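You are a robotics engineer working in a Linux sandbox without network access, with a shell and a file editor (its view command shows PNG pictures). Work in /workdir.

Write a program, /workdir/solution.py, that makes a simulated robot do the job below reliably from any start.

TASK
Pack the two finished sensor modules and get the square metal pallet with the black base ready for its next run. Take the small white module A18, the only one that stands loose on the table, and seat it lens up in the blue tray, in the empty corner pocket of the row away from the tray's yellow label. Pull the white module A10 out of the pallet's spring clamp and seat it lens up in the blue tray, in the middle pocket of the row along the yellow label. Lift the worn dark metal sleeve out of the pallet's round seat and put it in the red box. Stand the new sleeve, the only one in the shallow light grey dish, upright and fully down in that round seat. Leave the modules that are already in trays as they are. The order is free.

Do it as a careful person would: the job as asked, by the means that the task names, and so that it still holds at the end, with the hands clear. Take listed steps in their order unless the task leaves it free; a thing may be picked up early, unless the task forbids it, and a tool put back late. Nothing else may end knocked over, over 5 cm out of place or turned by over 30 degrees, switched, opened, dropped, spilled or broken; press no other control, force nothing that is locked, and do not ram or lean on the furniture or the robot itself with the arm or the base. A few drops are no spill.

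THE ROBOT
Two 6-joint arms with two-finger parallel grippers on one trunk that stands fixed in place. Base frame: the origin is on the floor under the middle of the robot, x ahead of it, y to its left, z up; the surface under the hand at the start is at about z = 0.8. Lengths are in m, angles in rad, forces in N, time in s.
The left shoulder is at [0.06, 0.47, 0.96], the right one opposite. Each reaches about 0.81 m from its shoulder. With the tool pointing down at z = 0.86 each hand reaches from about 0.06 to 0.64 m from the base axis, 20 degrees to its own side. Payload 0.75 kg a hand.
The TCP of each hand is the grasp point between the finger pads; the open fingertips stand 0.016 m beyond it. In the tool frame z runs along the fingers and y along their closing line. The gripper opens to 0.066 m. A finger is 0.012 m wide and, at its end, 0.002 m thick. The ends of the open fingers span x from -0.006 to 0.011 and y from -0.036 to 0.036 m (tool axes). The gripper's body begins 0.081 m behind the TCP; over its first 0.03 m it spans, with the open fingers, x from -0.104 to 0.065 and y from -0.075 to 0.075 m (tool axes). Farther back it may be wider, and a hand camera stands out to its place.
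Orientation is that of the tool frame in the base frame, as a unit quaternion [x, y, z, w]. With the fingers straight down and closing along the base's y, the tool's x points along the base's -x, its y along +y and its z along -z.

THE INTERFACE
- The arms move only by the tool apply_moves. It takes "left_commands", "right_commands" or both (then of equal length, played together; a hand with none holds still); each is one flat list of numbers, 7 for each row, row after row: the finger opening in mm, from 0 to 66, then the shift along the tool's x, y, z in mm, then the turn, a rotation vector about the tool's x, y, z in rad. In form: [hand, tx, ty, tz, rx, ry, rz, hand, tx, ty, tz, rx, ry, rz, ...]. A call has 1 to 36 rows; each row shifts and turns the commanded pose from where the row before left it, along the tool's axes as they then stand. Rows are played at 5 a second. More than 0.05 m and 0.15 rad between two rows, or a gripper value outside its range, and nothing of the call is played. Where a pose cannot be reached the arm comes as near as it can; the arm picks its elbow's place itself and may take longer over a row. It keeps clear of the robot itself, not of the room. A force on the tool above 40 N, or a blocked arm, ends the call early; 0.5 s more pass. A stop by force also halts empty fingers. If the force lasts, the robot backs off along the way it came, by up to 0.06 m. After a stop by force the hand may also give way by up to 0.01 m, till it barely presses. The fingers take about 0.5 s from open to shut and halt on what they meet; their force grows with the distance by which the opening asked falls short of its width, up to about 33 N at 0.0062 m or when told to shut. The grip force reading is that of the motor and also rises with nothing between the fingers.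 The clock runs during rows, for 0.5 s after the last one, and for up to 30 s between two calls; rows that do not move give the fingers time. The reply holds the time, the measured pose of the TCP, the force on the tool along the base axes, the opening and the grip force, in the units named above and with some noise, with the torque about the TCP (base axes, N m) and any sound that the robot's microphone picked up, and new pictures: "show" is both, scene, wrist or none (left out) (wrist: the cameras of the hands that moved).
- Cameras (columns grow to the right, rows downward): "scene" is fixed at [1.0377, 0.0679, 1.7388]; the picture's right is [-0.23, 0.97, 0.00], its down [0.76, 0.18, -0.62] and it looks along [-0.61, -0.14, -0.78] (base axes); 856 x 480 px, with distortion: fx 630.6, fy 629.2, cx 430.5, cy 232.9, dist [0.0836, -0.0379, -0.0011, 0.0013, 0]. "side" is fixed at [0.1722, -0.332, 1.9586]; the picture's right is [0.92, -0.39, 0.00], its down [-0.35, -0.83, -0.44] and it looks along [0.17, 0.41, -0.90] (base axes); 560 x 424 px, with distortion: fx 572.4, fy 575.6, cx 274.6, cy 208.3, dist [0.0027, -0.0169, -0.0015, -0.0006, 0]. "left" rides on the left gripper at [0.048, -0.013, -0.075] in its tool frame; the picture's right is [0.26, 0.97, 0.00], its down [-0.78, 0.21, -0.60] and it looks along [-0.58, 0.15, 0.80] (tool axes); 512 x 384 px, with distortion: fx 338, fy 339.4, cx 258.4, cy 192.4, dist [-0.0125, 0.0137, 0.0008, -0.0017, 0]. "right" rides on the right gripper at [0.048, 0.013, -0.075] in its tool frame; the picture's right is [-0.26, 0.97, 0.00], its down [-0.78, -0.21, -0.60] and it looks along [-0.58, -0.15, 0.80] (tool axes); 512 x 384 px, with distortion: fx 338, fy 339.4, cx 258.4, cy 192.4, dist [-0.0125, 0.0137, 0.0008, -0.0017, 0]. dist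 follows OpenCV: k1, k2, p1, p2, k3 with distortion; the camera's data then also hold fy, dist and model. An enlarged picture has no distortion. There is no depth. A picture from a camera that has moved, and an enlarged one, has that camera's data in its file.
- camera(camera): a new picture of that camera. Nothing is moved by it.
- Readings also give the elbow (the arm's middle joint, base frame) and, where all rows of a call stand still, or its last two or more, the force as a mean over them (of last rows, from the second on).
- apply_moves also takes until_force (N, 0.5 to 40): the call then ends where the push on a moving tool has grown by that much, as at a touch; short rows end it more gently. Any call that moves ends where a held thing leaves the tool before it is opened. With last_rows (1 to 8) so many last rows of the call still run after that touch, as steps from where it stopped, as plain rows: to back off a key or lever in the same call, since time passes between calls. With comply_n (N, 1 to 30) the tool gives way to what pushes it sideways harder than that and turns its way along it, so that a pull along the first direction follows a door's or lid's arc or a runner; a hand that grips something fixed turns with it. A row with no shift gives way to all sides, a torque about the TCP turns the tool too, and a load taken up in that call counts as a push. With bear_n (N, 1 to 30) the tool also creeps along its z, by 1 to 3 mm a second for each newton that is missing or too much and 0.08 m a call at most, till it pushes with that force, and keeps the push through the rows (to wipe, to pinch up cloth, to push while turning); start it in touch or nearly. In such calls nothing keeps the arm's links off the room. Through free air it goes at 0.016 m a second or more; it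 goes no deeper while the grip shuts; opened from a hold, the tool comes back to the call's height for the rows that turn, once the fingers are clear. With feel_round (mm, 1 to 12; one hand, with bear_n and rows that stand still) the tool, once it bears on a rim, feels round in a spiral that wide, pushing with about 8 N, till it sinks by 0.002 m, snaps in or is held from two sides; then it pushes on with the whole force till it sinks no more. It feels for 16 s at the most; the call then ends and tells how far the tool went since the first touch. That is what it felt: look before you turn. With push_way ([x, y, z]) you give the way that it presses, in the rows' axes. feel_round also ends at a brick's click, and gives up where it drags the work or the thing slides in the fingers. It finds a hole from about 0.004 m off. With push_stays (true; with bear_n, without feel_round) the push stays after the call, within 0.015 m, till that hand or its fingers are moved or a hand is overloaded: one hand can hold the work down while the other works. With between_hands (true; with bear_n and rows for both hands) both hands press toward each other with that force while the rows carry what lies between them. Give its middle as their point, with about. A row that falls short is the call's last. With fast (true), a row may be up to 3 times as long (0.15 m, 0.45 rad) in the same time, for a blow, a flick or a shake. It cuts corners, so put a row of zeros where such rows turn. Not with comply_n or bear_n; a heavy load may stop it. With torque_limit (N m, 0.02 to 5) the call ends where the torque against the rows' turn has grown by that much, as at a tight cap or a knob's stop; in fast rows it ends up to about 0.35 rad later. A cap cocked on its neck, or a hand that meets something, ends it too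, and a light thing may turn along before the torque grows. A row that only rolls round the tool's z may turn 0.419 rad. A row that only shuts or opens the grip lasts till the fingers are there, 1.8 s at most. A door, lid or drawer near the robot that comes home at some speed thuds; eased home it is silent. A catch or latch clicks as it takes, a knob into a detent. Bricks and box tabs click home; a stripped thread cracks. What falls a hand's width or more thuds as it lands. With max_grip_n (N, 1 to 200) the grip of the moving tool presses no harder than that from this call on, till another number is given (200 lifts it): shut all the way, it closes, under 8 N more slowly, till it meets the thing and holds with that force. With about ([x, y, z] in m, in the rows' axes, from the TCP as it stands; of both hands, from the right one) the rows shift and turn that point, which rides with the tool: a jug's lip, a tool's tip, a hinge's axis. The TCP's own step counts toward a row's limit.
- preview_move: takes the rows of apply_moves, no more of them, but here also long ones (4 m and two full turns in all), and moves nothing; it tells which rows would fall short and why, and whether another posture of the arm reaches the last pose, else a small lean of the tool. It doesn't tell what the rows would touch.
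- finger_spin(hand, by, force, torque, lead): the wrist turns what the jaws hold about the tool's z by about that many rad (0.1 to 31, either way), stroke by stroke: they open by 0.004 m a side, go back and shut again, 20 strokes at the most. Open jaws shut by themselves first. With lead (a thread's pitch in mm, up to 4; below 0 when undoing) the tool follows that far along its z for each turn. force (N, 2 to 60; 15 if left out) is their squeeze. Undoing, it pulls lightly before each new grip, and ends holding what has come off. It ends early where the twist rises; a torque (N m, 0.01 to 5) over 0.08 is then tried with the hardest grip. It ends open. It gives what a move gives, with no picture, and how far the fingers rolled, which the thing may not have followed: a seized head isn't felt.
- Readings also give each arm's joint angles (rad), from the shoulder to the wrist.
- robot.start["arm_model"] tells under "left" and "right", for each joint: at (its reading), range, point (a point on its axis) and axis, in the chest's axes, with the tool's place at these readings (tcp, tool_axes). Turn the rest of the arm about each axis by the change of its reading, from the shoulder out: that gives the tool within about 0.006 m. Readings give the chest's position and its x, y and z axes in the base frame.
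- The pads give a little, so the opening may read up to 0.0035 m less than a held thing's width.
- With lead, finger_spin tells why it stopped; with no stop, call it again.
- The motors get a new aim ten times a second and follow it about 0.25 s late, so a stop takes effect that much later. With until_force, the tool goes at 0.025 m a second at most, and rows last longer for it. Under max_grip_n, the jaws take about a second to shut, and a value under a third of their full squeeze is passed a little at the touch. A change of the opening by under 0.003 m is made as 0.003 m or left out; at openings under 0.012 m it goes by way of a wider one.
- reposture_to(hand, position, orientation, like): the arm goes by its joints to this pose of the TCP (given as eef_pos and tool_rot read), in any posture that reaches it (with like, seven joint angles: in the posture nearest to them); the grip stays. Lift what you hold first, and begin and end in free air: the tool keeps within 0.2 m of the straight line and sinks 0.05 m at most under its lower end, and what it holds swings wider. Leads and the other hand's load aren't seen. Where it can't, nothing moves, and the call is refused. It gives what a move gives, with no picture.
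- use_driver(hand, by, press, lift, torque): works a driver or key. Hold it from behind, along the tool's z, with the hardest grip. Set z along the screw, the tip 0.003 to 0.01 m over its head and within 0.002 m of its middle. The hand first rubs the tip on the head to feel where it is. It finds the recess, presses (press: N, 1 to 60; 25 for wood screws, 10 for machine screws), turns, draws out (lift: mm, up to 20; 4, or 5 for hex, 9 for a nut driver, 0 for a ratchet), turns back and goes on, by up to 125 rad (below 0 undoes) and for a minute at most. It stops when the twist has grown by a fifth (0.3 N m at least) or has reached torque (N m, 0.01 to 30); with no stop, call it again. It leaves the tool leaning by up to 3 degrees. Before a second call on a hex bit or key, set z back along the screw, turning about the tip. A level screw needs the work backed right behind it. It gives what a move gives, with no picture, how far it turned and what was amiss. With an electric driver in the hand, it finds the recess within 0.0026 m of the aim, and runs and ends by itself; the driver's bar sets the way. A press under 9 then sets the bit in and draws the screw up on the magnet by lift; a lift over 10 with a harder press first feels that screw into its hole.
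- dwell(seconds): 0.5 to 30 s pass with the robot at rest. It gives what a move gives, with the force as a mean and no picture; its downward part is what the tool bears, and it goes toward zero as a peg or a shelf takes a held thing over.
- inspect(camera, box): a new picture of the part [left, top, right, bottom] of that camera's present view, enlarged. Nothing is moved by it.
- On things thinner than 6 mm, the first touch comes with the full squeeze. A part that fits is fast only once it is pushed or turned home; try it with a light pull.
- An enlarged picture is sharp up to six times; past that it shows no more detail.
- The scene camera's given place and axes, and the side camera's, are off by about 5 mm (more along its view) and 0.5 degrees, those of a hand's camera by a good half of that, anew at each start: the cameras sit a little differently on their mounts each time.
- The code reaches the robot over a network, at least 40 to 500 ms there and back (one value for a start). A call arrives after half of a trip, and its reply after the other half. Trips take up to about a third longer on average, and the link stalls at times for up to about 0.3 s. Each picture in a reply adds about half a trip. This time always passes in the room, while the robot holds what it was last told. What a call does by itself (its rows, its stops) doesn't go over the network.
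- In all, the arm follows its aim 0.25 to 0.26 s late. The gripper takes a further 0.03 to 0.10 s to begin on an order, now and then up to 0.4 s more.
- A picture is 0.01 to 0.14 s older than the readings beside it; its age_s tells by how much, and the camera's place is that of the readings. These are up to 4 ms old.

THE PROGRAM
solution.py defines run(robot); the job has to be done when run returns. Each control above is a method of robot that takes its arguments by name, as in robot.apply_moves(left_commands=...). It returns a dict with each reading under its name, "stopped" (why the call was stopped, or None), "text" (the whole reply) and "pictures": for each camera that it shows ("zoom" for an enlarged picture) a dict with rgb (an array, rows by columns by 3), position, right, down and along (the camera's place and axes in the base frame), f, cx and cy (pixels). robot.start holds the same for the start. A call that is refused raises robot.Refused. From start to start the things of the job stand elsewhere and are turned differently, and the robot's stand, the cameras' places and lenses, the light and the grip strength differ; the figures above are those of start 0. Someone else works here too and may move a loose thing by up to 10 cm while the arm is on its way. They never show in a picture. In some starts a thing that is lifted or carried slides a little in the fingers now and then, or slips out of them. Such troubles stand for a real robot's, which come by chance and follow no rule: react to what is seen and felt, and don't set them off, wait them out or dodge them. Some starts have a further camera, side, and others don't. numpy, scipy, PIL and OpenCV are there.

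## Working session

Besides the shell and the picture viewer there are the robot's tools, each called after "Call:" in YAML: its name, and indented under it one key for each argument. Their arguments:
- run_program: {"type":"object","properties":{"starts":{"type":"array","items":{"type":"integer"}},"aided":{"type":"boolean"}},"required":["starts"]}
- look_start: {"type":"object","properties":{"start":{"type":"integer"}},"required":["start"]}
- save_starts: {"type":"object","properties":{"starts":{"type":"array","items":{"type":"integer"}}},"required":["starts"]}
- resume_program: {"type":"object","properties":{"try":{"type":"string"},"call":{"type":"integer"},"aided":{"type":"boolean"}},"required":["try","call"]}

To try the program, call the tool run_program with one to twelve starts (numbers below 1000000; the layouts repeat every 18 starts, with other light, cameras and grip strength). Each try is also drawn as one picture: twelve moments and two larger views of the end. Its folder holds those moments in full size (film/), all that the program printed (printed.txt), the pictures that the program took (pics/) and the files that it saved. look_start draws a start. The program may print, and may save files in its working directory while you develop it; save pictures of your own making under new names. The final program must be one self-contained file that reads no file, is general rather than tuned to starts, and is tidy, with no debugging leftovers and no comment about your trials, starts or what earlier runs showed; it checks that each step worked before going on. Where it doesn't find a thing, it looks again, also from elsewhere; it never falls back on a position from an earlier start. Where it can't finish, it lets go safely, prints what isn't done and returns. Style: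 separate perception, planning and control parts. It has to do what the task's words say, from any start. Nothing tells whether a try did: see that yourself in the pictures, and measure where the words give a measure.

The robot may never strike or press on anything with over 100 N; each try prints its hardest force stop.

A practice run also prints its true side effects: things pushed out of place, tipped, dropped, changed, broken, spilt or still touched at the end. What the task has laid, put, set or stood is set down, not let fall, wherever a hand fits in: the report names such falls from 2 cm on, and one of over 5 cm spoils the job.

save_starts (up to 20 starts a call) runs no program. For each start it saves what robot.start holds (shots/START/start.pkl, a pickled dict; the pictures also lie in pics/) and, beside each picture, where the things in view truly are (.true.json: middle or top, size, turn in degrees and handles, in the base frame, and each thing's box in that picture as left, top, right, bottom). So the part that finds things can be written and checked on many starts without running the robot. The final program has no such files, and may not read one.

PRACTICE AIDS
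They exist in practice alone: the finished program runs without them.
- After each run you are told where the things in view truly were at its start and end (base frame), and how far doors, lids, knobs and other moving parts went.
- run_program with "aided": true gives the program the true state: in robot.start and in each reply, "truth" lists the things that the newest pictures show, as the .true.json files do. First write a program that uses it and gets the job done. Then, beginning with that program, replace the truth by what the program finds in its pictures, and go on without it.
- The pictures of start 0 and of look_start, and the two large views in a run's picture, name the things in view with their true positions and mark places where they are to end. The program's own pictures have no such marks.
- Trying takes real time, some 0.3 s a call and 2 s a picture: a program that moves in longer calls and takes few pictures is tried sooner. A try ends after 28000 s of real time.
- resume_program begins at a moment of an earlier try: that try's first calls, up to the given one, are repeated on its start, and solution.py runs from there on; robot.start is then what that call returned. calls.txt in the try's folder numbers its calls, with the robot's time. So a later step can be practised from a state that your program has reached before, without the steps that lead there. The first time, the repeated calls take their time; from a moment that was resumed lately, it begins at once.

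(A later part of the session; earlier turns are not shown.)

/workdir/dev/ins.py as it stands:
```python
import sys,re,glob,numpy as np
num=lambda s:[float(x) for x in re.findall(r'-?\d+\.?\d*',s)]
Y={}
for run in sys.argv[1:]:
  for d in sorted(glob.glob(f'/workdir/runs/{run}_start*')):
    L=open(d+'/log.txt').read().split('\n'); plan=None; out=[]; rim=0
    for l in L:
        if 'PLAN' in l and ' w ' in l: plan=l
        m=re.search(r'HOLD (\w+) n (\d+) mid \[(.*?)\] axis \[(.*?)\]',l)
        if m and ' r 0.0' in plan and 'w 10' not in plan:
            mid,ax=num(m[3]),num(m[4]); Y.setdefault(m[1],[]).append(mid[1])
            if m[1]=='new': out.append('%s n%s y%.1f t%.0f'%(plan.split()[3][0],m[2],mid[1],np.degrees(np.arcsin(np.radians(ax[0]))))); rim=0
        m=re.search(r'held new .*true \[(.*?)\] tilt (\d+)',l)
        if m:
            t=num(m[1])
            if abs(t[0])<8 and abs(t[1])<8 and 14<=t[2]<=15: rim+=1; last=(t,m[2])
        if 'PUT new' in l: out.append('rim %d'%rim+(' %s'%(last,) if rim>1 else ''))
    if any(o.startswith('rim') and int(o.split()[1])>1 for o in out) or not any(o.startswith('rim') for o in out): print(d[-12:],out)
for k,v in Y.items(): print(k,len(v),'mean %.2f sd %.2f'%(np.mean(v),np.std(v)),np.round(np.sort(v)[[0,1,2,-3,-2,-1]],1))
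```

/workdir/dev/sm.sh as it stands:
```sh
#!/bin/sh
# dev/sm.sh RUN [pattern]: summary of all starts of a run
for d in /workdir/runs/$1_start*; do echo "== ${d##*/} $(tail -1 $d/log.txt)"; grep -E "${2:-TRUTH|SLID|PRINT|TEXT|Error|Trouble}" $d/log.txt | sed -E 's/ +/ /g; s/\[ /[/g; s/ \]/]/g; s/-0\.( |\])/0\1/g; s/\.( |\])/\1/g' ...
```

Call:
run_program:
  starts: [161,176,197,179,169,170,171,172,173,174,175,177]
  aided: true

```text
start 161: the program ran to its end; ended at 395 s after 101 calls; force stops 0; side effects: none; picture: runs/030_start161/film.png
truly, at the start (base frame, m): sensor module middle [0.602, -0.24, 0.814], turned -74.0 degrees; blue module tray back right pocket top [0.482, -0.224, 0.805], turned -90.0 degrees; sensor module middle [0.415, 0.026, 0.872], turned -90.0 degrees; blue module tray front middle pocket top [0.428, -0.17, 0.805], turned -90.0 degrees; worn lens sleeve middle [0.466, 0.042, 0.858], turned -90.0 degrees; red reject box middle [0.528, 0.284, 0.817], turned -178.0 degrees; lens sleeve middle [0.64, 0.085, 0.815], turned -90.0 degrees; round pallet seat top [0.466, 0.042, 0.847], turned -90.0 degrees; nest jaw middle [0.425, -0.005, 0.852], slid to 0.0004 (shut 0.0, open 0.006); workpiece pallet middle [0.445, 0.03, 0.835], turned -90.0 degrees; blue module tray middle [0.455, -0.17, 0.807], turned -90.0 degrees; sensor module middle [0.482, -0.116, 0.819], turned -90.0 degrees; sleeve dish middle [0.64, 0.085, 0.808], turned -86.0 degrees; pressure knob middle [0.685, 0.27, 0.866], turned to 0.0 degrees (shut -90.0, open 45.0)
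truly, at the end (base frame, m): sensor module middle [0.481, -0.224, 0.819], turned -90.0 degrees; blue module tray back right pocket top [0.482, -0.224, 0.805], turned -90.0 degrees; sensor module middle [0.427, -0.171, 0.819], turned -90.0 degrees; blue module tray front middle pocket top [0.428, -0.17, 0.805], turned -90.0 degrees; worn lens sleeve middle [0.522, 0.283, 0.815], turned -71.0 degrees; red reject box middle [0.528, 0.284, 0.817], turned -178.0 degrees; lens sleeve middle [0.465, 0.041, 0.858], turned -148.0 degrees; round pallet seat top [0.466, 0.042, 0.847], turned -90.0 degrees; blue module tray middle [0.455, -0.17, 0.807], turned -90.0 degrees; sensor module middle [0.482, -0.116, 0.819], turned -90.0 degrees
truly, parts that move: nest jaw slides from 0 (shut) to 6 (open) mm: 0.4 at the start, -0 to 0.6 on the way, -0 at the end; pressure knob turns from -90 (shut) to 45 (open) degrees: 0 at the start, 0 to 0 on the way, 0 at the end; air valve lever turns from 0 (shut) to 90 (open) degrees: 0 at the start, 0 to 0 on the way, 0 at the end; alcohol dispenser dish slides from 0 (shut) to 5 (open) mm: -0 at the start, -0 to -0 on the way, -0 at the end

start 176: the program ran to its end; ended at 429 s after 114 calls; force stops 0; side effects: none; picture: runs/030_start176/film.png
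truly, at the start (base frame, m): sensor module middle [0.564, 0.03, 0.814], turned 163.0 degrees; blue module tray back right pocket top [0.47, -0.174, 0.805], turned -90.0 degrees; sensor module middle [0.403, 0.076, 0.872], turned -90.0 degrees; blue module tray front middle pocket top [0.416, -0.12, 0.805], turned -90.0 degrees; worn lens sleeve middle [0.454, 0.092, 0.858], turned -90.0 degrees; red reject box middle [0.396, 0.267, 0.817], turned -92.0 degrees; lens sleeve middle [0.628, 0.135, 0.815], turned -90.0 degrees; round pallet seat top [0.454, 0.092, 0.847], turned -90.0 degrees; nest jaw middle [0.413, 0.045, 0.852], slid to 0.0004 (shut 0.0, open 0.006); blue module tray middle [0.443, -0.12, 0.807], turned -90.0 degrees; sensor module middle [0.47, -0.066, 0.819], turned -90.0 degrees; workpiece pallet middle [0.433, 0.08, 0.835], turned -90.0 degrees; pressure knob middle [0.585, 0.32, 0.866], turned to 0.0 degrees (shut -90.0, open 45.0); sensor module middle [0.63, -0.319, 0.819], turned -89.0 degrees; air valve lever middle [0.585, 0.421, 0.865], turned to 0.0 degrees (shut 0.0, open 90.0); sleeve dish middle [0.628, 0.135, 0.808], turned -86.0 degrees
truly, at the end (base frame, m): sensor module middle [0.469, -0.175, 0.819], turned 90.0 degrees; blue module tray back right pocket top [0.47, -0.174, 0.805], turned -90.0 degrees; sensor module middle [0.415, -0.121, 0.819], turned -90.0 degrees; blue module tray front middle pocket top [0.416, -0.12, 0.805], turned -90.0 degrees; worn lens sleeve middle [0.392, 0.267, 0.815], turned -123.0 degrees; red reject box middle [0.396, 0.267, 0.817], turned -92.0 degrees; lens sleeve middle [0.454, 0.091, 0.858], turned -75.0 degrees; round pallet seat top [0.454, 0.092, 0.847], turned -90.0 degrees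; air valve lever middle [0.585, 0.421, 0.865], turned to 0.0 degrees (shut 0.0, open 90.0); pressure knob middle [0.585, 0.32, 0.866], turned to 0.0 degrees (shut -90.0, open 45.0); trim dial middle [0.55, -0.518, 0.849], turned to 0.0 degrees (shut -90.0, open 90.0); alcohol dispenser dish middle [0.565, 0.55, 0.863], slid to -0.0 (shut 0.0, open 0.005); store button middle [0.542, -0.572, 0.843], slid to -0.0 (shut 0.0, open 0.003); blue module tray middle [0.443, -0.12, 0.807], turned -90.0 degrees; workpiece pallet middle [0.433, 0.08, 0.835], turned -90.0 degrees; alcohol dispenser middle [0.565, 0.55, 0.827], turned -90.0 degrees
truly, parts that move: nest jaw slides from 0 (shut) to 6 (open) mm: 0.4 at the start, -0 to 0.6 on the way, -0 at the end; pressure knob turns from -90 (shut) to 45 (open) degrees: 0 at the start, 0 to 0 on the way, 0 at the end; air valve lever turns from 0 (shut) to 90 (open) degrees: 0 at the start, 0 to 0 on the way, 0 at the end; alcohol dispenser dish slides from 0 (shut) to 5 (open) mm: -0 at the start, -0 to -0 on the way, -0 at the end; trim dial turns from -90 (shut) to 90 (open) degrees: 0 at the start, 0 to 0 on the way, 0 at the end; store button slides from 0 (shut) to 3 (open) mm: -0 at the start, -0 to -0 on the way, -0 at the end; test button slides from 0 (shut) to 3 (open) mm: -0 at the start, -0 to -0 on the way, -0 at the end

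start 197: the program ran to its end; ended at 464 s after 154 calls; force stops 0; side effects: none; picture: runs/030_start197/film.png
truly, at the start (base frame, m): sensor module middle [0.602, -0.24, 0.814], turned -74.0 degrees; blue module tray back right pocket top [0.482, -0.224, 0.805], turned -90.0 degrees; sensor module middle [0.415, 0.026, 0.872], turned -90.0 degrees; blue module tray front middle pocket top [0.428, -0.17, 0.805], turned -90.0 degrees; worn lens sleeve middle [0.466, 0.042, 0.858], turned -90.0 degrees; red reject box middle [0.528, 0.284, 0.817], turned -178.0 degrees; lens sleeve middle [0.64, 0.085, 0.815], turned -90.0 degrees; round pallet seat top [0.466, 0.042, 0.847], turned -90.0 degrees; nest jaw middle [0.425, -0.005, 0.852], slid to 0.0004 (shut 0.0, open 0.006); blue module tray middle [0.455, -0.17, 0.807], turned -90.0 degrees; workpiece pallet middle [0.445, 0.03, 0.835], turned -90.0 degrees; sensor module middle [0.482, -0.116, 0.819], turned -90.0 degrees
truly, at the end (base frame, m): sensor module middle [0.481, -0.224, 0.819], turned -90.0 degrees; blue module tray back right pocket top [0.482, -0.224, 0.805], turned -90.0 degrees; sensor module middle [0.426, -0.17, 0.819], turned -90.0 degrees; blue module tray front middle pocket top [0.428, -0.17, 0.805], turned -90.0 degrees; worn lens sleeve middle [0.523, 0.284, 0.815], turned -70.0 degrees; red reject box middle [0.528, 0.284, 0.817], turned -177.0 degrees; lens sleeve middle [0.466, 0.042, 0.858], turned -149.0 degrees; round pallet seat top [0.466, 0.042, 0.847], turned -90.0 degrees; blue module tray middle [0.455, -0.17, 0.807], turned -90.0 degrees; sensor module middle [0.482, -0.116, 0.819], turned -90.0 degrees
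truly, parts that move: nest jaw slides from 0 (shut) to 6 (open) mm: 0.4 at the start, -0 to 0.7 on the way, -0 at the end; pressure knob turns from -90 (shut) to 45 (open) degrees: 0 at the start, 0 to 0 on the way, 0 at the end; air valve lever turns from 0 (shut) to 90 (open) degrees: 0 at the start, 0 to 0 on the way, 0 at the end; alcohol dispenser dish slides from 0 (shut) to 5 (open) mm: -0 at the start, -0 to -0 on the way, -0 at the end; right spares door turns from 0 (shut) to 110 (open) degrees: 0 at the start, 0 to 0 on the way, 0 at the end

start 179: the program ran to its end; ended at 361 s after 92 calls; force stops 0; side effects: none; picture: runs/030_start179/film.png
truly, at the start (base frame, m): sensor module middle [0.602, -0.24, 0.814], turned -74.0 degrees; blue module tray back right pocket top [0.482, -0.224, 0.805], turned -90.0 degrees; sensor module middle [0.415, 0.026, 0.872], turned -90.0 degrees; blue module tray front middle pocket top [0.428, -0.17, 0.805], turned -90.0 degrees; worn lens sleeve middle [0.466, 0.042, 0.858], turned -90.0 degrees; red reject box middle [0.528, 0.284, 0.817], turned -178.0 degrees; lens sleeve middle [0.64, 0.085, 0.815], turned -90.0 degrees; round pallet seat top [0.466, 0.042, 0.847], turned -90.0 degrees; nest jaw middle [0.425, -0.005, 0.852], slid to 0.0004 (shut 0.0, open 0.006); workpiece pallet middle [0.445, 0.03, 0.835], turned -90.0 degrees; sensor module middle [0.482, -0.116, 0.819], turned -90.0 degrees; return button middle [0.644, -0.752, 0.855], slid to -0.0 (shut 0.0, open 0.003); feed button middle [0.644, -0.805, 0.855], slid to -0.0 (shut 0.0, open 0.003); test button middle [0.642, -0.655, 0.843], slid to -0.0 (shut 0.0, open 0.003); sleeve dish middle [0.64, 0.085, 0.808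], turned -86.0 degrees; blue module tray middle [0.455, -0.17, 0.807], turned -90.0 degrees
truly, at the end (base frame, m): sensor module middle [0.481, -0.225, 0.819], turned -90.0 degrees; blue module tray back right pocket top [0.482, -0.225, 0.805], turned -90.0 degrees; sensor module middle [0.427, -0.171, 0.819], turned -90.0 degrees; blue module tray front middle pocket top [0.428, -0.171, 0.805], turned -90.0 degrees; worn lens sleeve middle [0.523, 0.283, 0.815], turned -42.0 degrees; red reject box middle [0.528, 0.284, 0.817], turned -178.0 degrees; lens sleeve middle [0.465, 0.042, 0.858], turned -147.0 degrees; round pallet seat top [0.466, 0.042, 0.847], turned -90.0 degrees; blue module tray middle [0.455, -0.171, 0.807], turned -90.0 degrees; sensor module middle [0.482, -0.116, 0.819], turned -90.0 degrees
truly, parts that move: nest jaw slides from 0 (shut) to 6 (open) mm: 0.4 at the start, -0 to 0.6 on the way, -0 at the end; return button slides from 0 (shut) to 3 (open) mm: -0 at the start, -0 to -0 on the way, -0 at the end; feed button slides from 0 (shut) to 3 (open) mm: -0 at the start, -0 to -0 on the way, -0 at the end; test button slides from 0 (shut) to 3 (open) mm: -0 at the start, -0 to -0 on the way, -0 at the end; store button slides from 0 (shut) to 3 (open) mm: -0 at the start, -0 to -0 on the way, -0 at the end; emergency stop button slides from 0 (shut) to 7 (open) mm: 0 at the start, 0 to 0 on the way, 0 at the end; trim dial turns from -90 (shut) to 90 (open) degrees: 0 at the start, 0 to 0 on the way, 0 at the end; nest switch turns from 0 (shut) to 90 (open) degrees: 0 at the start, 0 to 0 on the way, 0 at the end

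start 169: the program ran to its end; ended at 565 s after 162 calls; force stops 0; side effects: none; picture: runs/030_start169/film.png
truly, at the start (base frame, m): sensor module middle [0.602, 0.033, 0.814], turned -109.0 degrees; blue module tray back right pocket top [0.522, -0.124, 0.805], turned -90.0 degrees; sensor module middle [0.455, 0.126, 0.872], turned -90.0 degrees; blue module tray front middle pocket top [0.468, -0.07, 0.805], turned -90.0 degrees; worn lens sleeve middle [0.506, 0.142, 0.858], turned -90.0 degrees; red reject box middle [0.379, 0.405, 0.817], turned 142.0 degrees; lens sleeve middle [0.68, 0.185, 0.815], turned -90.0 degrees; round pallet seat top [0.506, 0.142, 0.847], turned -90.0 degrees; blue module tray middle [0.495, -0.07, 0.807], turned -90.0 degrees; nest jaw middle [0.465, 0.095, 0.852], slid to 0.0004 (shut 0.0, open 0.006); sensor module middle [0.522, -0.016, 0.819], turned -90.0 degrees; workpiece pallet middle [0.485, 0.13, 0.835], turned -90.0 degrees; sensor module middle [0.682, -0.269, 0.819], turned -88.0 degrees
truly, at the end (base frame, m): sensor module middle [0.522, -0.124, 0.819], turned 90.0 degrees; blue module tray back right pocket top [0.522, -0.124, 0.805], turned -90.0 degrees; sensor module middle [0.468, -0.069, 0.819], turned -90.0 degrees; blue module tray front middle pocket top [0.468, -0.07, 0.805], turned -90.0 degrees; worn lens sleeve middle [0.374, 0.405, 0.815], turned -68.0 degrees; red reject box middle [0.379, 0.405, 0.817], turned 142.0 degrees; lens sleeve middle [0.506, 0.141, 0.858], turned -88.0 degrees; round pallet seat top [0.506, 0.142, 0.847], turned -90.0 degrees; nest jaw middle [0.465, 0.095, 0.852], slid to -0.0 (shut 0.0, open 0.006); workpiece pallet middle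 [0.485, 0.13, 0.835], turned -90.0 degrees; trim dial middle [0.6, -0.468, 0.849], turned to 0.0 degrees (shut -90.0, open 90.0); pressure knob middle [0.635, 0.37, 0.866], turned to 0.0 degrees (shut -90.0, open 45.0); store button middle [0.592, -0.522, 0.843], slid to -0.0 (shut 0.0, open 0.003)
truly, parts that move: nest jaw slides from 0 (shut) to 6 (open) mm: 0.4 at the start, -0 to 0.6 on the way, -0 at the end; pressure knob turns from -90 (shut) to 45 (open) degrees: 0 at the start, 0 to 0 on the way, 0 at the end; trim dial turns from -90 (shut) to 90 (open) degrees: 0 at the start, 0 to 0 on the way, 0 at the end; air valve lever turns from 0 (shut) to 90 (open) degrees: 0 at the start, 0 to 0 on the way, 0 at the end; alcohol dispenser dish slides from 0 (shut) to 5 (open) mm: -0 at the start, -0 to -0 on the way, -0 at the end; right spares door turns from 0 (shut) to 110 (open) degrees: 0 at the start, 0 to 0 on the way, 0 at the end; store button slides from 0 (shut) to 3 (open) mm: -0 at the start, -0 to -0 on the way, -0 at the end
A18 is not where it was
the fingers did not close on A18
A18 is not where it was

start 170: the program ran to its end; ended at 399 s after 119 calls; force stops 0; side effects: none; picture: runs/030_start170/film.png
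truly, at the start (base frame, m): sensor module middle [0.576, -0.017, 0.814], turned -140.0 degrees; blue module tray back right pocket top [0.347, -0.124, 0.805], turned -90.0 degrees; sensor module middle [0.28, 0.126, 0.872], turned -90.0 degrees; blue module tray front middle pocket top [0.293, -0.07, 0.805], turned -90.0 degrees; worn lens sleeve middle [0.331, 0.142, 0.858], turned -90.0 degrees; red reject box middle [0.414, 0.36, 0.817], turned 171.0 degrees; lens sleeve middle [0.505, 0.185, 0.815], turned -90.0 degrees; round pallet seat top [0.331, 0.142, 0.847], turned -90.0 degrees; return button middle [0.544, -0.652, 0.855], slid to -0.0 (shut 0.0, open 0.003); feed button middle [0.544, -0.705, 0.855], slid to -0.0 (shut 0.0, open 0.003); workpiece pallet middle [0.31, 0.13, 0.835], turned -90.0 degrees; nest jaw middle [0.29, 0.095, 0.852], slid to 0.0004 (shut 0.0, open 0.006); emergency stop button middle [0.56, -0.772, 0.881], slid to 0.0 (shut 0.0, open 0.007); test button middle [0.542, -0.555, 0.843], slid to -0.0 (shut 0.0, open 0.003); nest switch middle [0.595, -0.65, 0.861], turned to 0.0 degrees (shut 0.0, open 90.0); trim dial middle [0.55, -0.468, 0.849], turned to 0.0 degrees (shut -90.0, open 90.0)
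truly, at the end (base frame, m): sensor module middle [0.346, -0.122, 0.819], turned -90.0 degrees; blue module tray back right pocket top [0.347, -0.122, 0.805], turned -90.0 degrees; sensor module middle [0.294, -0.069, 0.819], turned 90.0 degrees; blue module tray front middle pocket top [0.293, -0.068, 0.805], turned -90.0 degrees; worn lens sleeve middle [0.409, 0.359, 0.815], turned -54.0 degrees; red reject box middle [0.414, 0.36, 0.817], turned 171.0 degrees; lens sleeve middle [0.33, 0.142, 0.858], turned -104.0 degrees; round pallet seat top [0.331, 0.142, 0.847], turned -90.0 degrees; workpiece pallet middle [0.31, 0.13, 0.835], turned -90.0 degrees; nest jaw middle [0.29, 0.095, 0.852], slid to -0.0 (shut 0.0, open 0.006); sensor module middle [0.509, -0.377, 0.819], turned -88.0 degrees; sensor module middle [0.508, -0.323, 0.819], turned -88.0 degrees; trim dial middle [0.55, -0.468, 0.849], turned to 0.0 degrees (shut -90.0, open 90.0); sensor module middle [0.507, -0.269, 0.819], turned -88.0 degrees; pressure knob middle [0.585, 0.37, 0.866], turned to 0.0 degrees (shut -90.0, open 45.0); store button middle [0.542, -0.522, 0.843], slid to -0.0 (shut 0.0, open 0.003)
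truly, parts that move: return button slides from 0 (shut) to 3 (open) mm: -0 at the start, -0 to -0 on the way, -0 at the end; feed button slides from 0 (shut) to 3 (open) mm: -0 at the start, -0 to -0 on the way, -0 at the end; nest jaw slides from 0 (shut) to 6 (open) mm: 0.4 at the start, -0 to 0.6 on the way, -0 at the end; emergency stop button slides from 0 (shut) to 7 (open) mm: 0 at the start, 0 to 0 on the way, 0 at the end; test button slides from 0 (shut) to 3 (open) mm: -0 at the start, -0 to -0 on the way, -0 at the end; nest switch turns from 0 (shut) to 90 (open) degrees: 0 at the start, 0 to 0 on the way, 0 at the end; trim dial turns from -90 (shut) to 90 (open) degrees: 0 at the start, 0 to 0 on the way, 0 at the end; main switch turns from 0 (shut) to 90 (open) degrees: 90 at the start, 90 to 90 on the way, 90 at the end
A18 is not where it was

start 171: the program ran to its end; ended at 390 s after 109 calls; force stops 0; side effects: none; picture: runs/030_start171/film.png
truly, at the start (base frame, m): sensor module middle [0.491, 0.049, 0.814], turned -72.0 degrees; blue module tray back right pocket top [0.391, -0.124, 0.805], turned -90.0 degrees; sensor module middle [0.324, 0.126, 0.872], turned -90.0 degrees; blue module tray front middle pocket top [0.337, -0.07, 0.805], turned -90.0 degrees; worn lens sleeve middle [0.375, 0.142, 0.858], turned -90.0 degrees; red reject box middle [0.408, 0.352, 0.817], turned -95.0 degrees; lens sleeve middle [0.549, 0.185, 0.815], turned -90.0 degrees; round pallet seat top [0.375, 0.142, 0.847], turned -90.0 degrees; blue module tray middle [0.364, -0.07, 0.807], turned -90.0 degrees; nest jaw middle [0.334, 0.095, 0.852], slid to 0.0004 (shut 0.0, open 0.006); sensor module middle [0.391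, -0.016, 0.819], turned -90.0 degrees; workpiece pallet middle [0.354, 0.13, 0.835], turned -90.0 degrees; pressure knob middle [0.535, 0.37, 0.866], turned to 0.0 degrees (shut -90.0, open 45.0); air valve lever middle [0.535, 0.471, 0.865], turned to 0.0 degrees (shut 0.0, open 90.0); sensor module middle [0.551, -0.269, 0.819], turned -89.0 degrees; sleeve dish middle [0.549, 0.185, 0.808], turned -86.0 degrees
truly, at the end (base frame, m): sensor module middle [0.391, -0.123, 0.819], turned 90.0 degrees; blue module tray back right pocket top [0.391, -0.124, 0.805], turned -90.0 degrees; sensor module middle [0.337, -0.07, 0.819], turned -89.0 degrees; blue module tray front middle pocket top [0.336, -0.07, 0.805], turned -90.0 degrees; worn lens sleeve middle [0.404, 0.351, 0.815], turned -125.0 degrees; red reject box middle [0.408, 0.352, 0.817], turned -95.0 degrees; lens sleeve middle [0.375, 0.142, 0.858], turned -105.0 degrees; round pallet seat top [0.375, 0.142, 0.847], turned -90.0 degrees; pressure knob middle [0.535, 0.37, 0.866], turned to 0.0 degrees (shut -90.0, open 45.0); trim dial middle [0.5, -0.468, 0.849], turned to 0.0 degrees (shut -90.0, open 90.0); air valve lever middle [0.535, 0.471, 0.865], turned to 0.0 degrees (shut 0.0, open 90.0); workpiece pallet middle [0.354, 0.13, 0.835], turned -90.0 degrees; nest jaw middle [0.334, 0.095, 0.852], slid to -0.0 (shut 0.0, open 0.006); sensor module middle [0.553, -0.377, 0.819], turned -89.0 degrees; sensor module middle [0.552, -0.323, 0.819], turned -89.0 degrees; sensor module middle [0.551, -0.269, 0.819], turned -89.0 degrees
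truly, parts that move: nest jaw slides from 0 (shut) to 6 (open) mm: 0.4 at the start, -0 to 0.5 on the way, -0 at the end; pressure knob turns from -90 (shut) to 45 (open) degrees: 0 at the start, 0 to 0 on the way, 0 at the end; air valve lever turns from 0 (shut) to 90 (open) degrees: 0 at the start, 0 to 0 on the way, 0 at the end; trim dial turns from -90 (shut) to 90 (open) degrees: 0 at the start, 0 to 0 on the way, 0 at the end
A18 is not where it was

start 172: the program ran to its end; ended at 508 s after 131 calls; force stops 0; side effects: none; picture: runs/030_start172/film.png
truly, at the start (base frame, m): sensor module middle [0.564, 0.072, 0.814], turned 140.0 degrees; blue module tray back right pocket top [0.441, -0.124, 0.805], turned -90.0 degrees; sensor module middle [0.374, 0.126, 0.872], turned -90.0 degrees; blue module tray front middle pocket top [0.387, -0.07, 0.805], turned -90.0 degrees; worn lens sleeve middle [0.425, 0.142, 0.858], turned -90.0 degrees; red reject box middle [0.312, 0.386, 0.817], turned 145.0 degrees; lens sleeve middle [0.599, 0.185, 0.815], turned -90.0 degrees; round pallet seat top [0.425, 0.142, 0.847], turned -90.0 degrees; nest jaw middle [0.384, 0.095, 0.852], slid to 0.0004 (shut 0.0, open 0.006); blue module tray middle [0.414, -0.07, 0.807], turned -90.0 degrees; sensor module middle [0.441, -0.016, 0.819], turned -90.0 degrees; workpiece pallet middle [0.404, 0.13, 0.835], turned -90.0 degrees; pressure knob middle [0.535, 0.37, 0.866], turned to 0.0 degrees (shut -90.0, open 45.0); air valve lever middle [0.535, 0.471, 0.865], turned to 0.0 degrees (shut 0.0, open 90.0)
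truly, at the end (base frame, m): sensor module middle [0.441, -0.125, 0.819], turned -90.0 degrees; blue module tray back right pocket top [0.441, -0.124, 0.805], turned -90.0 degrees; sensor module middle [0.387, -0.07, 0.819], turned -90.0 degrees; blue module tray front middle pocket top [0.387, -0.07, 0.805], turned -90.0 degrees; worn lens sleeve middle [0.31, 0.385, 0.815], turned -59.0 degrees; red reject box middle [0.312, 0.386, 0.817], turned 145.0 degrees; lens sleeve middle [0.424, 0.142, 0.858], turned -86.0 degrees; round pallet seat top [0.425, 0.142, 0.847], turned -90.0 degrees; trim dial middle [0.5, -0.468, 0.849], turned to 0.0 degrees (shut -90.0, open 90.0); pressure knob middle [0.535, 0.37, 0.866], turned to 0.0 degrees (shut -90.0, open 45.0); air valve lever middle [0.535, 0.471, 0.865], turned to 0.0 degrees (shut 0.0, open 90.0); store button middle [0.492, -0.522, 0.843], slid to -0.0 (shut 0.0, open 0.003); test button middle [0.492, -0.555, 0.843], slid to -0.0 (shut 0.0, open 0.003); workpiece pallet middle [0.404, 0.13, 0.835], turned -90.0 degrees; nest jaw middle [0.384, 0.095, 0.852], slid to -0.0 (shut 0.0, open 0.006); alcohol dispenser dish middle [0.515, 0.6, 0.863], slid to -0.0 (shut 0.0, open 0.005)
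truly, parts that move: nest jaw slides from 0 (shut) to 6 (open) mm: 0.4 at the start, -0 to 0.6 on the way, -0 at the end; pressure knob turns from -90 (shut) to 45 (open) degrees: 0 at the start, 0 to 0 on the way, 0 at the end; air valve lever turns from 0 (shut) to 90 (open) degrees: 0 at the start, 0 to 0 on the way, 0 at the end; alcohol dispenser dish slides from 0 (shut) to 5 (open) mm: -0 at the start, -0 to -0 on the way, -0 at the end; trim dial turns from -90 (shut) to 90 (open) degrees: 0 at the start, 0 to 0 on the way, 0 at the end; test button slides from 0 (shut) to 3 (open) mm: -0 at the start, -0 to -0 on the way, -0 at the end; return button slides from 0 (shut) to 3 (open) mm: -0 at the start, -0 to -0 on the way, -0 at the end; store button slides from 0 (shut) to 3 (open) mm: -0 at the start, -0 to -0 on the way, -0 at the end

start 173: the program ran to its end; ended at 375 s after 100 calls; force stops 0; side effects: none; picture: runs/030_start173/film.png
truly, at the start (base frame, m): sensor module middle [0.657, -0.156, 0.814], turned -63.0 degrees; blue module tray back right pocket top [0.436, -0.324, 0.805], turned -90.0 degrees; sensor module middle [0.369, -0.074, 0.872], turned -90.0 degrees; blue module tray front middle pocket top [0.382, -0.27, 0.805], turned -90.0 degrees; worn lens sleeve middle [0.42, -0.058, 0.858], turned -90.0 degrees; red reject box middle [0.458, 0.133, 0.817], turned -34.0 degrees; lens sleeve middle [0.594, -0.015, 0.815], turned -90.0 degrees; round pallet seat top [0.42, -0.058, 0.847], turned -90.0 degrees; nest jaw middle [0.379, -0.105, 0.852], slid to 0.0004 (shut 0.0, open 0.006); workpiece pallet middle [0.399, -0.07, 0.835], turned -90.0 degrees; sensor module middle [0.436, -0.216,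 0.819], turned -90.0 degrees; blue module tray middle [0.409, -0.27, 0.807], turned -90.0 degrees; pressure knob middle [0.585, 0.17, 0.866], turned to 0.0 degrees (shut -90.0, open 45.0); air valve lever middle [0.585, 0.271, 0.865], turned to 0.0 degrees (shut 0.0, open 90.0); sleeve dish middle [0.594, -0.015, 0.808], turned -86.0 degrees
truly, at the end (base frame, m): sensor module middle [0.436, -0.323, 0.819], turned -90.0 degrees; blue module tray back right pocket top [0.436, -0.324, 0.805], turned -90.0 degrees; sensor module middle [0.382, -0.27, 0.819], turned -90.0 degrees; blue module tray front middle pocket top [0.382, -0.27, 0.805], turned -90.0 degrees; worn lens sleeve middle [0.455, 0.131, 0.815], turned -65.0 degrees; red reject box middle [0.458, 0.133, 0.817], turned -34.0 degrees; lens sleeve middle [0.42, -0.058, 0.858], turned -29.0 degrees; round pallet seat top [0.42, -0.058, 0.847], turned -90.0 degrees; blue module tray middle [0.409, -0.27, 0.807], turned -90.0 degrees; sensor module middle [0.436, -0.216, 0.819], turned -90.0 degrees; alcohol dispenser dish middle [0.565, 0.4, 0.863], slid to -0.0 (shut 0.0, open 0.005); nest jaw middle [0.379, -0.105, 0.852], slid to -0.0 (shut 0.0, open 0.006); alcohol dispenser middle [0.565, 0.4, 0.827], turned -90.0 degrees; air valve lever middle [0.585, 0.271, 0.865], turned to 0.0 degrees (shut 0.0, open 90.0); foam cleaning sponge middle [0.56, 0.48, 0.813]; workpiece pallet middle [0.399, -0.07, 0.835], turned -90.0 degrees
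truly, parts that move: nest jaw slides from 0 (shut) to 6 (open) mm: 0.4 at the start, -0 to 0.6 on the way, -0 at the end; pressure knob turns from -90 (shut) to 45 (open) degrees: 0 at the start, 0 to 0 on the way, 0 at the end; air valve lever turns from 0 (shut) to 90 (open) degrees: 0 at the start, 0 to 0 on the way, 0 at the end; alcohol dispenser dish slides from 0 (shut) to 5 (open) mm: -0 at the start, -0 to -0 on the way, -0 at the end; pallet stopper slides from 0 (shut) to 12 (open) mm: -0 at the start, -0 to -0 on the way, -0 at the end

start 174: the program ran to its end; ended at 286 s after 87 calls; force stops 0; side effects: none; picture: runs/030_start174/film.png
truly, at the start (base frame, m): sensor module middle [0.411, 0.008, 0.814], turned 11.0 degrees; blue module tray back right pocket top [0.316, -0.124, 0.805], turned -90.0 degrees; sensor module middle [0.249, 0.126, 0.872], turned -90.0 degrees; blue module tray front middle pocket top [0.262, -0.07, 0.805], turned -90.0 degrees; worn lens sleeve middle [0.3, 0.142, 0.858], turned -90.0 degrees; red reject box middle [0.389, 0.359, 0.817], turned 4.0 degrees; lens sleeve middle [0.474, 0.185, 0.815], turned -90.0 degrees; round pallet seat top [0.3, 0.142, 0.847], turned -90.0 degrees; sensor module middle [0.316, -0.016, 0.819], turned -90.0 degrees; blue module tray middle [0.289, -0.07, 0.807], turned -90.0 degrees; nest jaw middle [0.259, 0.095, 0.852], slid to 0.0004 (shut 0.0, open 0.006); workpiece pallet middle [0.279, 0.13, 0.835], turned -90.0 degrees; pressure knob middle [0.535, 0.37, 0.866], turned to 0.0 degrees (shut -90.0, open 45.0); sleeve dish middle [0.474, 0.185, 0.808], turned -86.0 degrees; sensor module middle [0.53, -0.267, 0.819], turned -89.0 degrees;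 sensor module middle [0.477, -0.323, 0.819], turned -89.0 degrees
truly, at the end (base frame, m): sensor module middle [0.317, -0.124, 0.819], turned 89.0 degrees; blue module tray back right pocket top [0.316, -0.124, 0.805], turned -90.0 degrees; sensor module middle [0.262, -0.07, 0.819], turned 90.0 degrees; blue module tray front middle pocket top [0.262, -0.07, 0.805], turned -90.0 degrees; worn lens sleeve middle [0.386, 0.358, 0.815], turned -54.0 degrees; red reject box middle [0.389, 0.359, 0.817], turned 4.0 degrees; lens sleeve middle [0.299, 0.142, 0.858], turned -89.0 degrees; round pallet seat top [0.3, 0.142, 0.847], turned -90.0 degrees; workpiece pallet middle [0.279, 0.13, 0.835], turned -90.0 degrees; pressure knob middle [0.535, 0.37, 0.866], turned to 0.0 degrees (shut -90.0, open 45.0); trim dial middle [0.5, -0.468, 0.849], turned to 0.0 degrees (shut -90.0, open 90.0); sensor module middle [0.478, -0.377, 0.819], turned -89.0 degrees; sensor module middle [0.477, -0.323, 0.819], turned -89.0 degrees; nest jaw middle [0.259, 0.095, 0.852], slid to -0.0 (shut 0.0, open 0.006); sensor module middle [0.476, -0.269, 0.819], turned -89.0 degrees; store button middle [0.492, -0.522, 0.843], slid to -0.0 (shut 0.0, open 0.003)
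truly, parts that move: nest jaw slides from 0 (shut) to 6 (open) mm: 0.4 at the start, -0 to 0.6 on the way, -0 at the end; pressure knob turns from -90 (shut) to 45 (open) degrees: 0 at the start, 0 to 0 on the way, 0 at the end; air valve lever turns from 0 (shut) to 90 (open) degrees: 0 at the start, 0 to 0 on the way, 0 at the end; trim dial turns from -90 (shut) to 90 (open) degrees: 0 at the start, 0 to 0 on the way, 0 at the end; store button slides from 0 (shut) to 3 (open) mm: -0 at the start, -0 to -0 on the way, -0 at the end

start 175: the program ran to its end; ended at 426 s after 107 calls; force stops 0; side effects: none; picture: runs/030_start175/film.png
truly, at the start (base frame, m): sensor module middle [0.427, -0.081, 0.814], turned 25.0 degrees; blue module tray back right pocket top [0.351, -0.174, 0.805], turned -90.0 degrees; sensor module middle [0.284, 0.076, 0.872], turned -90.0 degrees; blue module tray front middle pocket top [0.297, -0.12, 0.805], turned -90.0 degrees; worn lens sleeve middle [0.335, 0.092, 0.858], turned -90.0 degrees; red reject box middle [0.347, 0.353, 0.817], turned -57.0 degrees; lens sleeve middle [0.509, 0.135, 0.815], turned -90.0 degrees; round pallet seat top [0.335, 0.092, 0.847], turned -90.0 degrees; nest jaw middle [0.294, 0.045, 0.852], slid to 0.0004 (shut 0.0, open 0.006); sensor module middle [0.351, -0.066, 0.819], turned -90.0 degrees; blue module tray middle [0.324, -0.12, 0.807], turned -90.0 degrees; workpiece pallet middle [0.314, 0.08, 0.835], turned -90.0 degrees; sleeve dish middle [0.509, 0.135, 0.808], turned -86.0 degrees; pressure knob middle [0.585, 0.32, 0.866], turned to 0.0 degrees (shut -90.0, open 45.0); sensor module middle [0.565, -0.317, 0.819], turned -88.0 degrees; sensor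 module middle [0.512, -0.373, 0.819], turned -88.0 degrees
truly, at the end (base frame, m): sensor module middle [0.35, -0.175, 0.819], turned 90.0 degrees; blue module tray back right pocket top [0.351, -0.174, 0.805], turned -90.0 degrees; sensor module middle [0.297, -0.12, 0.819], turned -90.0 degrees; blue module tray front middle pocket top [0.297, -0.12, 0.805], turned -90.0 degrees; worn lens sleeve middle [0.344, 0.351, 0.815], turned -86.0 degrees; red reject box middle [0.347, 0.353, 0.817], turned -57.0 degrees; lens sleeve middle [0.334, 0.092, 0.858], turned -66.0 degrees; round pallet seat top [0.335, 0.092, 0.847], turned -90.0 degrees; sensor module middle [0.512, -0.373, 0.819], turned -88.0 degrees; sensor module middle [0.513, -0.427, 0.819], turned -88.0 degrees; blue module tray middle [0.324, -0.12, 0.807], turned -90.0 degrees; workpiece pallet middle [0.314, 0.08, 0.835], turned -90.0 degrees; air valve lever middle [0.585, 0.421, 0.865], turned to 0.0 degrees (shut 0.0, open 90.0); pressure knob middle [0.585, 0.32, 0.866], turned to 0.0 degrees (shut -90.0, open 45.0); black module tray middle [0.539, -0.372, 0.807], turned -88.0 degrees; nest jaw middle [0.294, 0.045, 0.852], slid to -0.0 (shut 0.0, open 0.006)
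truly, parts that move: nest jaw slides from 0 (shut) to 6 (open) mm: 0.4 at the start, -0 to 0.6 on the way, -0 at the end; pressure knob turns from -90 (shut) to 45 (open) degrees: 0 at the start, 0 to 0 on the way, 0 at the end; air valve lever turns from 0 (shut) to 90 (open) degrees: 0 at the start, 0 to 0 on the way, 0 at the end; alcohol dispenser dish slides from 0 (shut) to 5 (open) mm: -0 at the start, -0 to -0 on the way, -0 at the end

start 177: the program ran to its end; ended at 330 s after 91 calls; force stops 0; side effects: none; picture: runs/030_start177/film.png
truly, at the start (base frame, m): sensor module middle [0.642, -0.106, 0.814], turned 128.0 degrees; blue module tray back right pocket top [0.444, -0.324, 0.805], turned -90.0 degrees; sensor module middle [0.377, -0.074, 0.872], turned -90.0 degrees; blue module tray front middle pocket top [0.39, -0.27, 0.805], turned -90.0 degrees; worn lens sleeve middle [0.428, -0.058, 0.858], turned -90.0 degrees; red reject box middle [0.303, 0.13, 0.817], turned -140.0 degrees; lens sleeve middle [0.602, -0.015, 0.815], turned -90.0 degrees; round pallet seat top [0.428, -0.058, 0.847], turned -90.0 degrees; nest jaw middle [0.387, -0.105, 0.852], slid to 0.0004 (shut 0.0, open 0.006); workpiece pallet middle [0.407, -0.07, 0.835], turned -90.0 degrees; sensor module middle [0.444, -0.216, 0.819], turned -90.0 degrees; blue module tray middle [0.417, -0.27, 0.807], turned -90.0 degrees; pressure knob middle [0.585, 0.17, 0.866], turned to 0.0 degrees (shut -90.0, open 45.0); air valve lever middle [0.585, 0.271, 0.865], turned to 0.0 degrees (shut 0.0, open 90.0); sleeve dish middle [0.602, -0.015, 0.808], turned -86.0 degrees
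truly, at the end (base frame, m): sensor module middle [0.443, -0.324, 0.819], turned 90.0 degrees; blue module tray back right pocket top [0.443, -0.324, 0.805], turned -90.0 degrees; sensor module middle [0.388, -0.271, 0.819], turned -90.0 degrees; blue module tray front middle pocket top [0.389, -0.27, 0.805], turned -90.0 degrees; worn lens sleeve middle [0.299, 0.129, 0.815], turned -35.0 degrees; red reject box middle [0.303, 0.13, 0.817], turned -140.0 degrees; lens sleeve middle [0.427, -0.058, 0.858], turned -31.0 degrees; round pallet seat top [0.428, -0.058, 0.847], turned -90.0 degrees; blue module tray middle [0.416, -0.27, 0.807], turned -90.0 degrees; sensor module middle [0.443, -0.216, 0.819], turned -90.0 degrees; nest jaw middle [0.387, -0.105, 0.852], slid to -0.0 (shut 0.0, open 0.006); alcohol dispenser dish middle [0.565, 0.4, 0.863], slid to -0.0 (shut 0.0, open 0.005); alcohol dispenser middle [0.565, 0.4, 0.827], turned -90.0 degrees; air valve lever middle [0.585, 0.271, 0.865], turned to 0.0 degrees (shut 0.0, open 90.0); foam cleaning sponge middle [0.56, 0.48, 0.813]; workpiece pallet middle [0.407, -0.07, 0.835], turned -90.0 degrees
truly, parts that move: nest jaw slides from 0 (shut) to 6 (open) mm: 0.4 at the start, -0 to 0.6 on the way, -0 at the end; pressure knob turns from -90 (shut) to 45 (open) degrees: 0 at the start, 0 to 0 on the way, 0 at the end; air valve lever turns from 0 (shut) to 90 (open) degrees: 0 at the start, 0 to 0 on the way, 0 at the end; alcohol dispenser dish slides from 0 (shut) to 5 (open) mm: -0 at the start, -0 to -0 on the way, -0 at the end; pallet stopper slides from 0 (shut) to 12 (open) mm: -0 at the start, -0 to -0 on the way, -0 at the end
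```

```bash
cd /workdir && python3 dev/dr1.py 030 | head -14; python3 dev/ins.py 030; dev/sm.sh 030 "TRUTH|SLID|CAUGHT|Error" 110 5 | grep -v "^==.*cpu" | head -40; dev/sm.sh 030_start169 >/dev/null 2>&1; grep -E "PLAN|PRINT|TRUTH" runs/030_start169/log.txt | sed -E 's/ +/ /g' | cut -c1-120
```

```text
new in  0.2 2 radial -0.1±0.6 tang -0.1±0.4 dz -5.9 true radial 0.1±0.7 start -0.7 h 6.5 -> 0.5
new in  0.45 3 radial 0.2±0.7 tang 0.2±0.3 dz -6.8 true radial 0.2±0.3 start -0.9 h 8.3 -> 1.7
new in  0.52 4 radial 0.4±0.5 tang -0.2±0.4 dz -5.2 true radial 0.2±0.6 start -0.9 h 5.8 -> 1.0
new in  0.57 3 radial 0.5±0.2 tang -0.3±0.2 dz -6.0 true radial 0.0±0.0 start -0.5 h 6.3 -> 1.0
new rim 0.52 1 radial 1.1±0.0 tang -0.1±0.0 dz -1.9 true radial 0.7±0.0 start -0.7 h 6.0 -> 4.0
new rim 0.57 2 radial 0.7±0.2 tang 0.2±0.0 dz -3.3 true radial 1.1±0.4 start 0.0 h 7.5 -> 4.0
mod in  0.2 9 radial 0.7±0.5 tang 0.3±0.5 dz -5.8 true radial 0.6±0.6 start -0.8 h 5.9 -> 0.0
mod in  0.45 9 radial -0.5±0.4 tang -0.3±0.5 dz -7.0 true radial -0.3±0.3 start -0.7 h 7.1 -> 0.2
mod in  0.52 2 radial 0.5±0.1 tang 0.5±0.1 dz -7.0 true radial 0.9±0.1 start -1.2 h 6.5 -> 0.0
mod in  0.57 4 radial 0.6±0.3 tang 0.3±0.9 dz -6.6 true radial 0.3±0.6 start -0.1 h 6.5 -> 0.0
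mod rim 0.2 2 radial 1.8±0.3 tang 0.1±0.2 dz -1.5 true radial 2.1±0.7 start -0.3 h 5.0 -> 3.0
mod rim 0.57 1 radial 2.1±0.0 tang 0.5±0.0 dz -2.3 true radial 1.3±0.0 start 0.0 h 5.0 -> 3.0
030_start161 [ 0.6  0.9  1.   0.1 -3.4  1.4  0.   8.   4. ] [  0   9  11  -9 -16  13] [-1  4  6 -1 -4  2]
030_start161 [ 0.6  0.9  0.7 -0.1 -5.9  0.  -0.7  6.   1. ] [  1  10   9 -11 -14  15] [ 1  2  3 -5  0  4]
030_start161 ['l n86 y0.1 t35', "rim 2 ([1.0, -1.0, 15.0], '1')"]
030_start176 ['l n81 y-0.3 t25', "rim 2 ([1.0, -2.0, 15.0], '1')"]
030_start179 ['l n82 y-0.1 t35', "rim 2 ([1.0, 0.0, 15.0], '1')"]
worn 11 mean 0.11 sd 0.12 [-0.1 -0.1 -0.   0.2  0.2  0.3]
A10 15 mean -0.07 sd 0.11 [-0.3 -0.2 -0.2  0.   0.1  0.1]
A18 14 mean -0.04 sd 0.15 [-0.4 -0.2 -0.2  0.1  0.1  0.2]
new 12 mean -0.02 sd 0.16 [-0.3 -0.3 -0.1  0.1  0.2  0.2]
[27] held worn still 0.64 slid 0.67 [0.1 -0.1 0.7 -0.2 -1.3 0] SLID true [-4 0 12] tilt 1 
[28] held worn still 0.42 slid 0.67 [0.3 -0.1 -0.6 -0.4 -2.4 0] SLID true [-5 -1 3] tilt 1 
[72] TRUTH A18 moved [602 33 814] [616 -54 814] tilt 0 yaw -108.0
[61] TRUTH A18 moved [576 -17 814] [520 -28 814] tilt 0 yaw -143.0
[88] held A18 still -0.28 slid 0.51 [0.1 0 -4.2 0.3 -2.7 0] SLID true [-2 -3 45] tilt 4 
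[105] held new still 0.50 slid 0.53 [0 0.1 0.3 -0.1 -0.5 0] SLID true [174 42 4] tilt 0 bel [174.1 41.3 3.3]
[67] TRUTH A18 moved [409 101 861] [403 131 861] tilt 0 yaw -120.0
[22] held worn still 0.14 slid 0.39 [-0.1 0 -2 -0.7 -0.5 0] SLID true [1 0 33] tilt 1 
[77] held A18 still 0.49 slid 0.63 [0 0 -2.6 0.3 -0.4 -0.3] SLID true [-162 29 41] tilt 2 
[96] held A18 still 0.34 slid 0.62 [0 0.5 -3.6 0.6 -0.1 0.1] SLID true [1 37 50] tilt 0 
[54] held A10 still 0.53 slid 0.59 [0.1 0.9 -1 4.4 -0.5 -0.1] SLID true [-2 -1 28] tilt 3 
[37] held A10 still 0.14 slid 0.53 [-0.2 -0.8 -4.5 -0.7 0.4 0.2] SLID true [3 1 48] tilt 0 
[75] held new still 0.51 slid 0.59 [-0.1 0.1 0.5 -0.2 -0.8 0] SLID true [175 43 3] tilt 0 bel [176.2 41.8 1.9]
[35] held A10 still 0.44 slid 0.50 [-0.1 -0.1 -3 -0.8 0 0.1] SLID true [71 175 94] tilt 1 
[79] held A18 still 0.45 slid 0.53 [-0.4 0.1 -2.7 0.7 1.3 0] SLID true [0 1 26] tilt 0 
[96] held new still 0.20 slid 0.55 [0 0 -2.9 0 -0.1 0] SLID true [0 -1 49] tilt 1 bel [0.7 -1.1 47.9]
[60] held A18 still 0.39 slid 0.63 [0 -0.7 -2.3 -3.7 0.1 0.1] SLID true [-1 1 27] tilt 4 
[14] PLAN worn left w 15 tilt -5 r 0.0 to box [375.8 402.5 803.2] yaw 7
[27] PLAN worn left w 14 tilt -5 r 0.0 to box [377. 402.5 803.2] yaw 22
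[33] PLAN A10 left w 34 tilt 0 r 0.0 to None [335. 25. 800.] yaw -120
[42] PLAN A10 left w 33 tilt 0 r 0.0 to None [335. 25. 800.] yaw -120
[51] PLAN A10 right w 22 tilt -10 r 0.0 to tray [461.7 -73.5 804.2] yaw -91
[61] PLAN A10 right w 21 tilt -10 r 0.0 to tray [462.1 -72.6 804.1] yaw -91
[69] PLAN A18 none
[69] PLAN haul right r 1.7 tilt -50 [ 49.3 8.3 -0. 0. -0. -40. ]
[72] TRUTH A18 moved [602 33 814] [616 -54 814] tilt 0 yaw -108.0
[72] PRINT A18 is not where it was
[79] PLAN A18 none
[79] PLAN haul right r 3.9 tilt -55 [ 7.9 -23.7 -0. -0. -0. 20. ]
[87] PRINT the fingers did not close on A18
[89] PLAN A18 none
[89] PLAN haul right r 3.9 tilt -50 [ 8. -23.7 0.1 -0. -0. 20. ]
[91] PRINT A18 is not where it was
[102] PLAN A18 right w 33 tilt -55 r 4.5 to None [ 335. -185. 800.] yaw 120
[111] PLAN A18 right w 21 tilt -55 r 0.0 to None [ 335. -185. 800.] yaw -60
[120] PLAN A18 right w 34 tilt 15 r 0.0 to tray [ 516.2 -125.9 804.4] yaw 89
[127] PLAN A18 right w 33 tilt 15 r 0.0 to tray [ 515.1 -126.8 804.2] yaw 89
[137] PLAN new left w 15 tilt 30 r 0.0 to pallet [501.2 139.4 846.2] yaw -105
[148] PLAN new left w 14 tilt 30 r 0.0 to pallet [501.3 139.3 846.3] yaw -0
```

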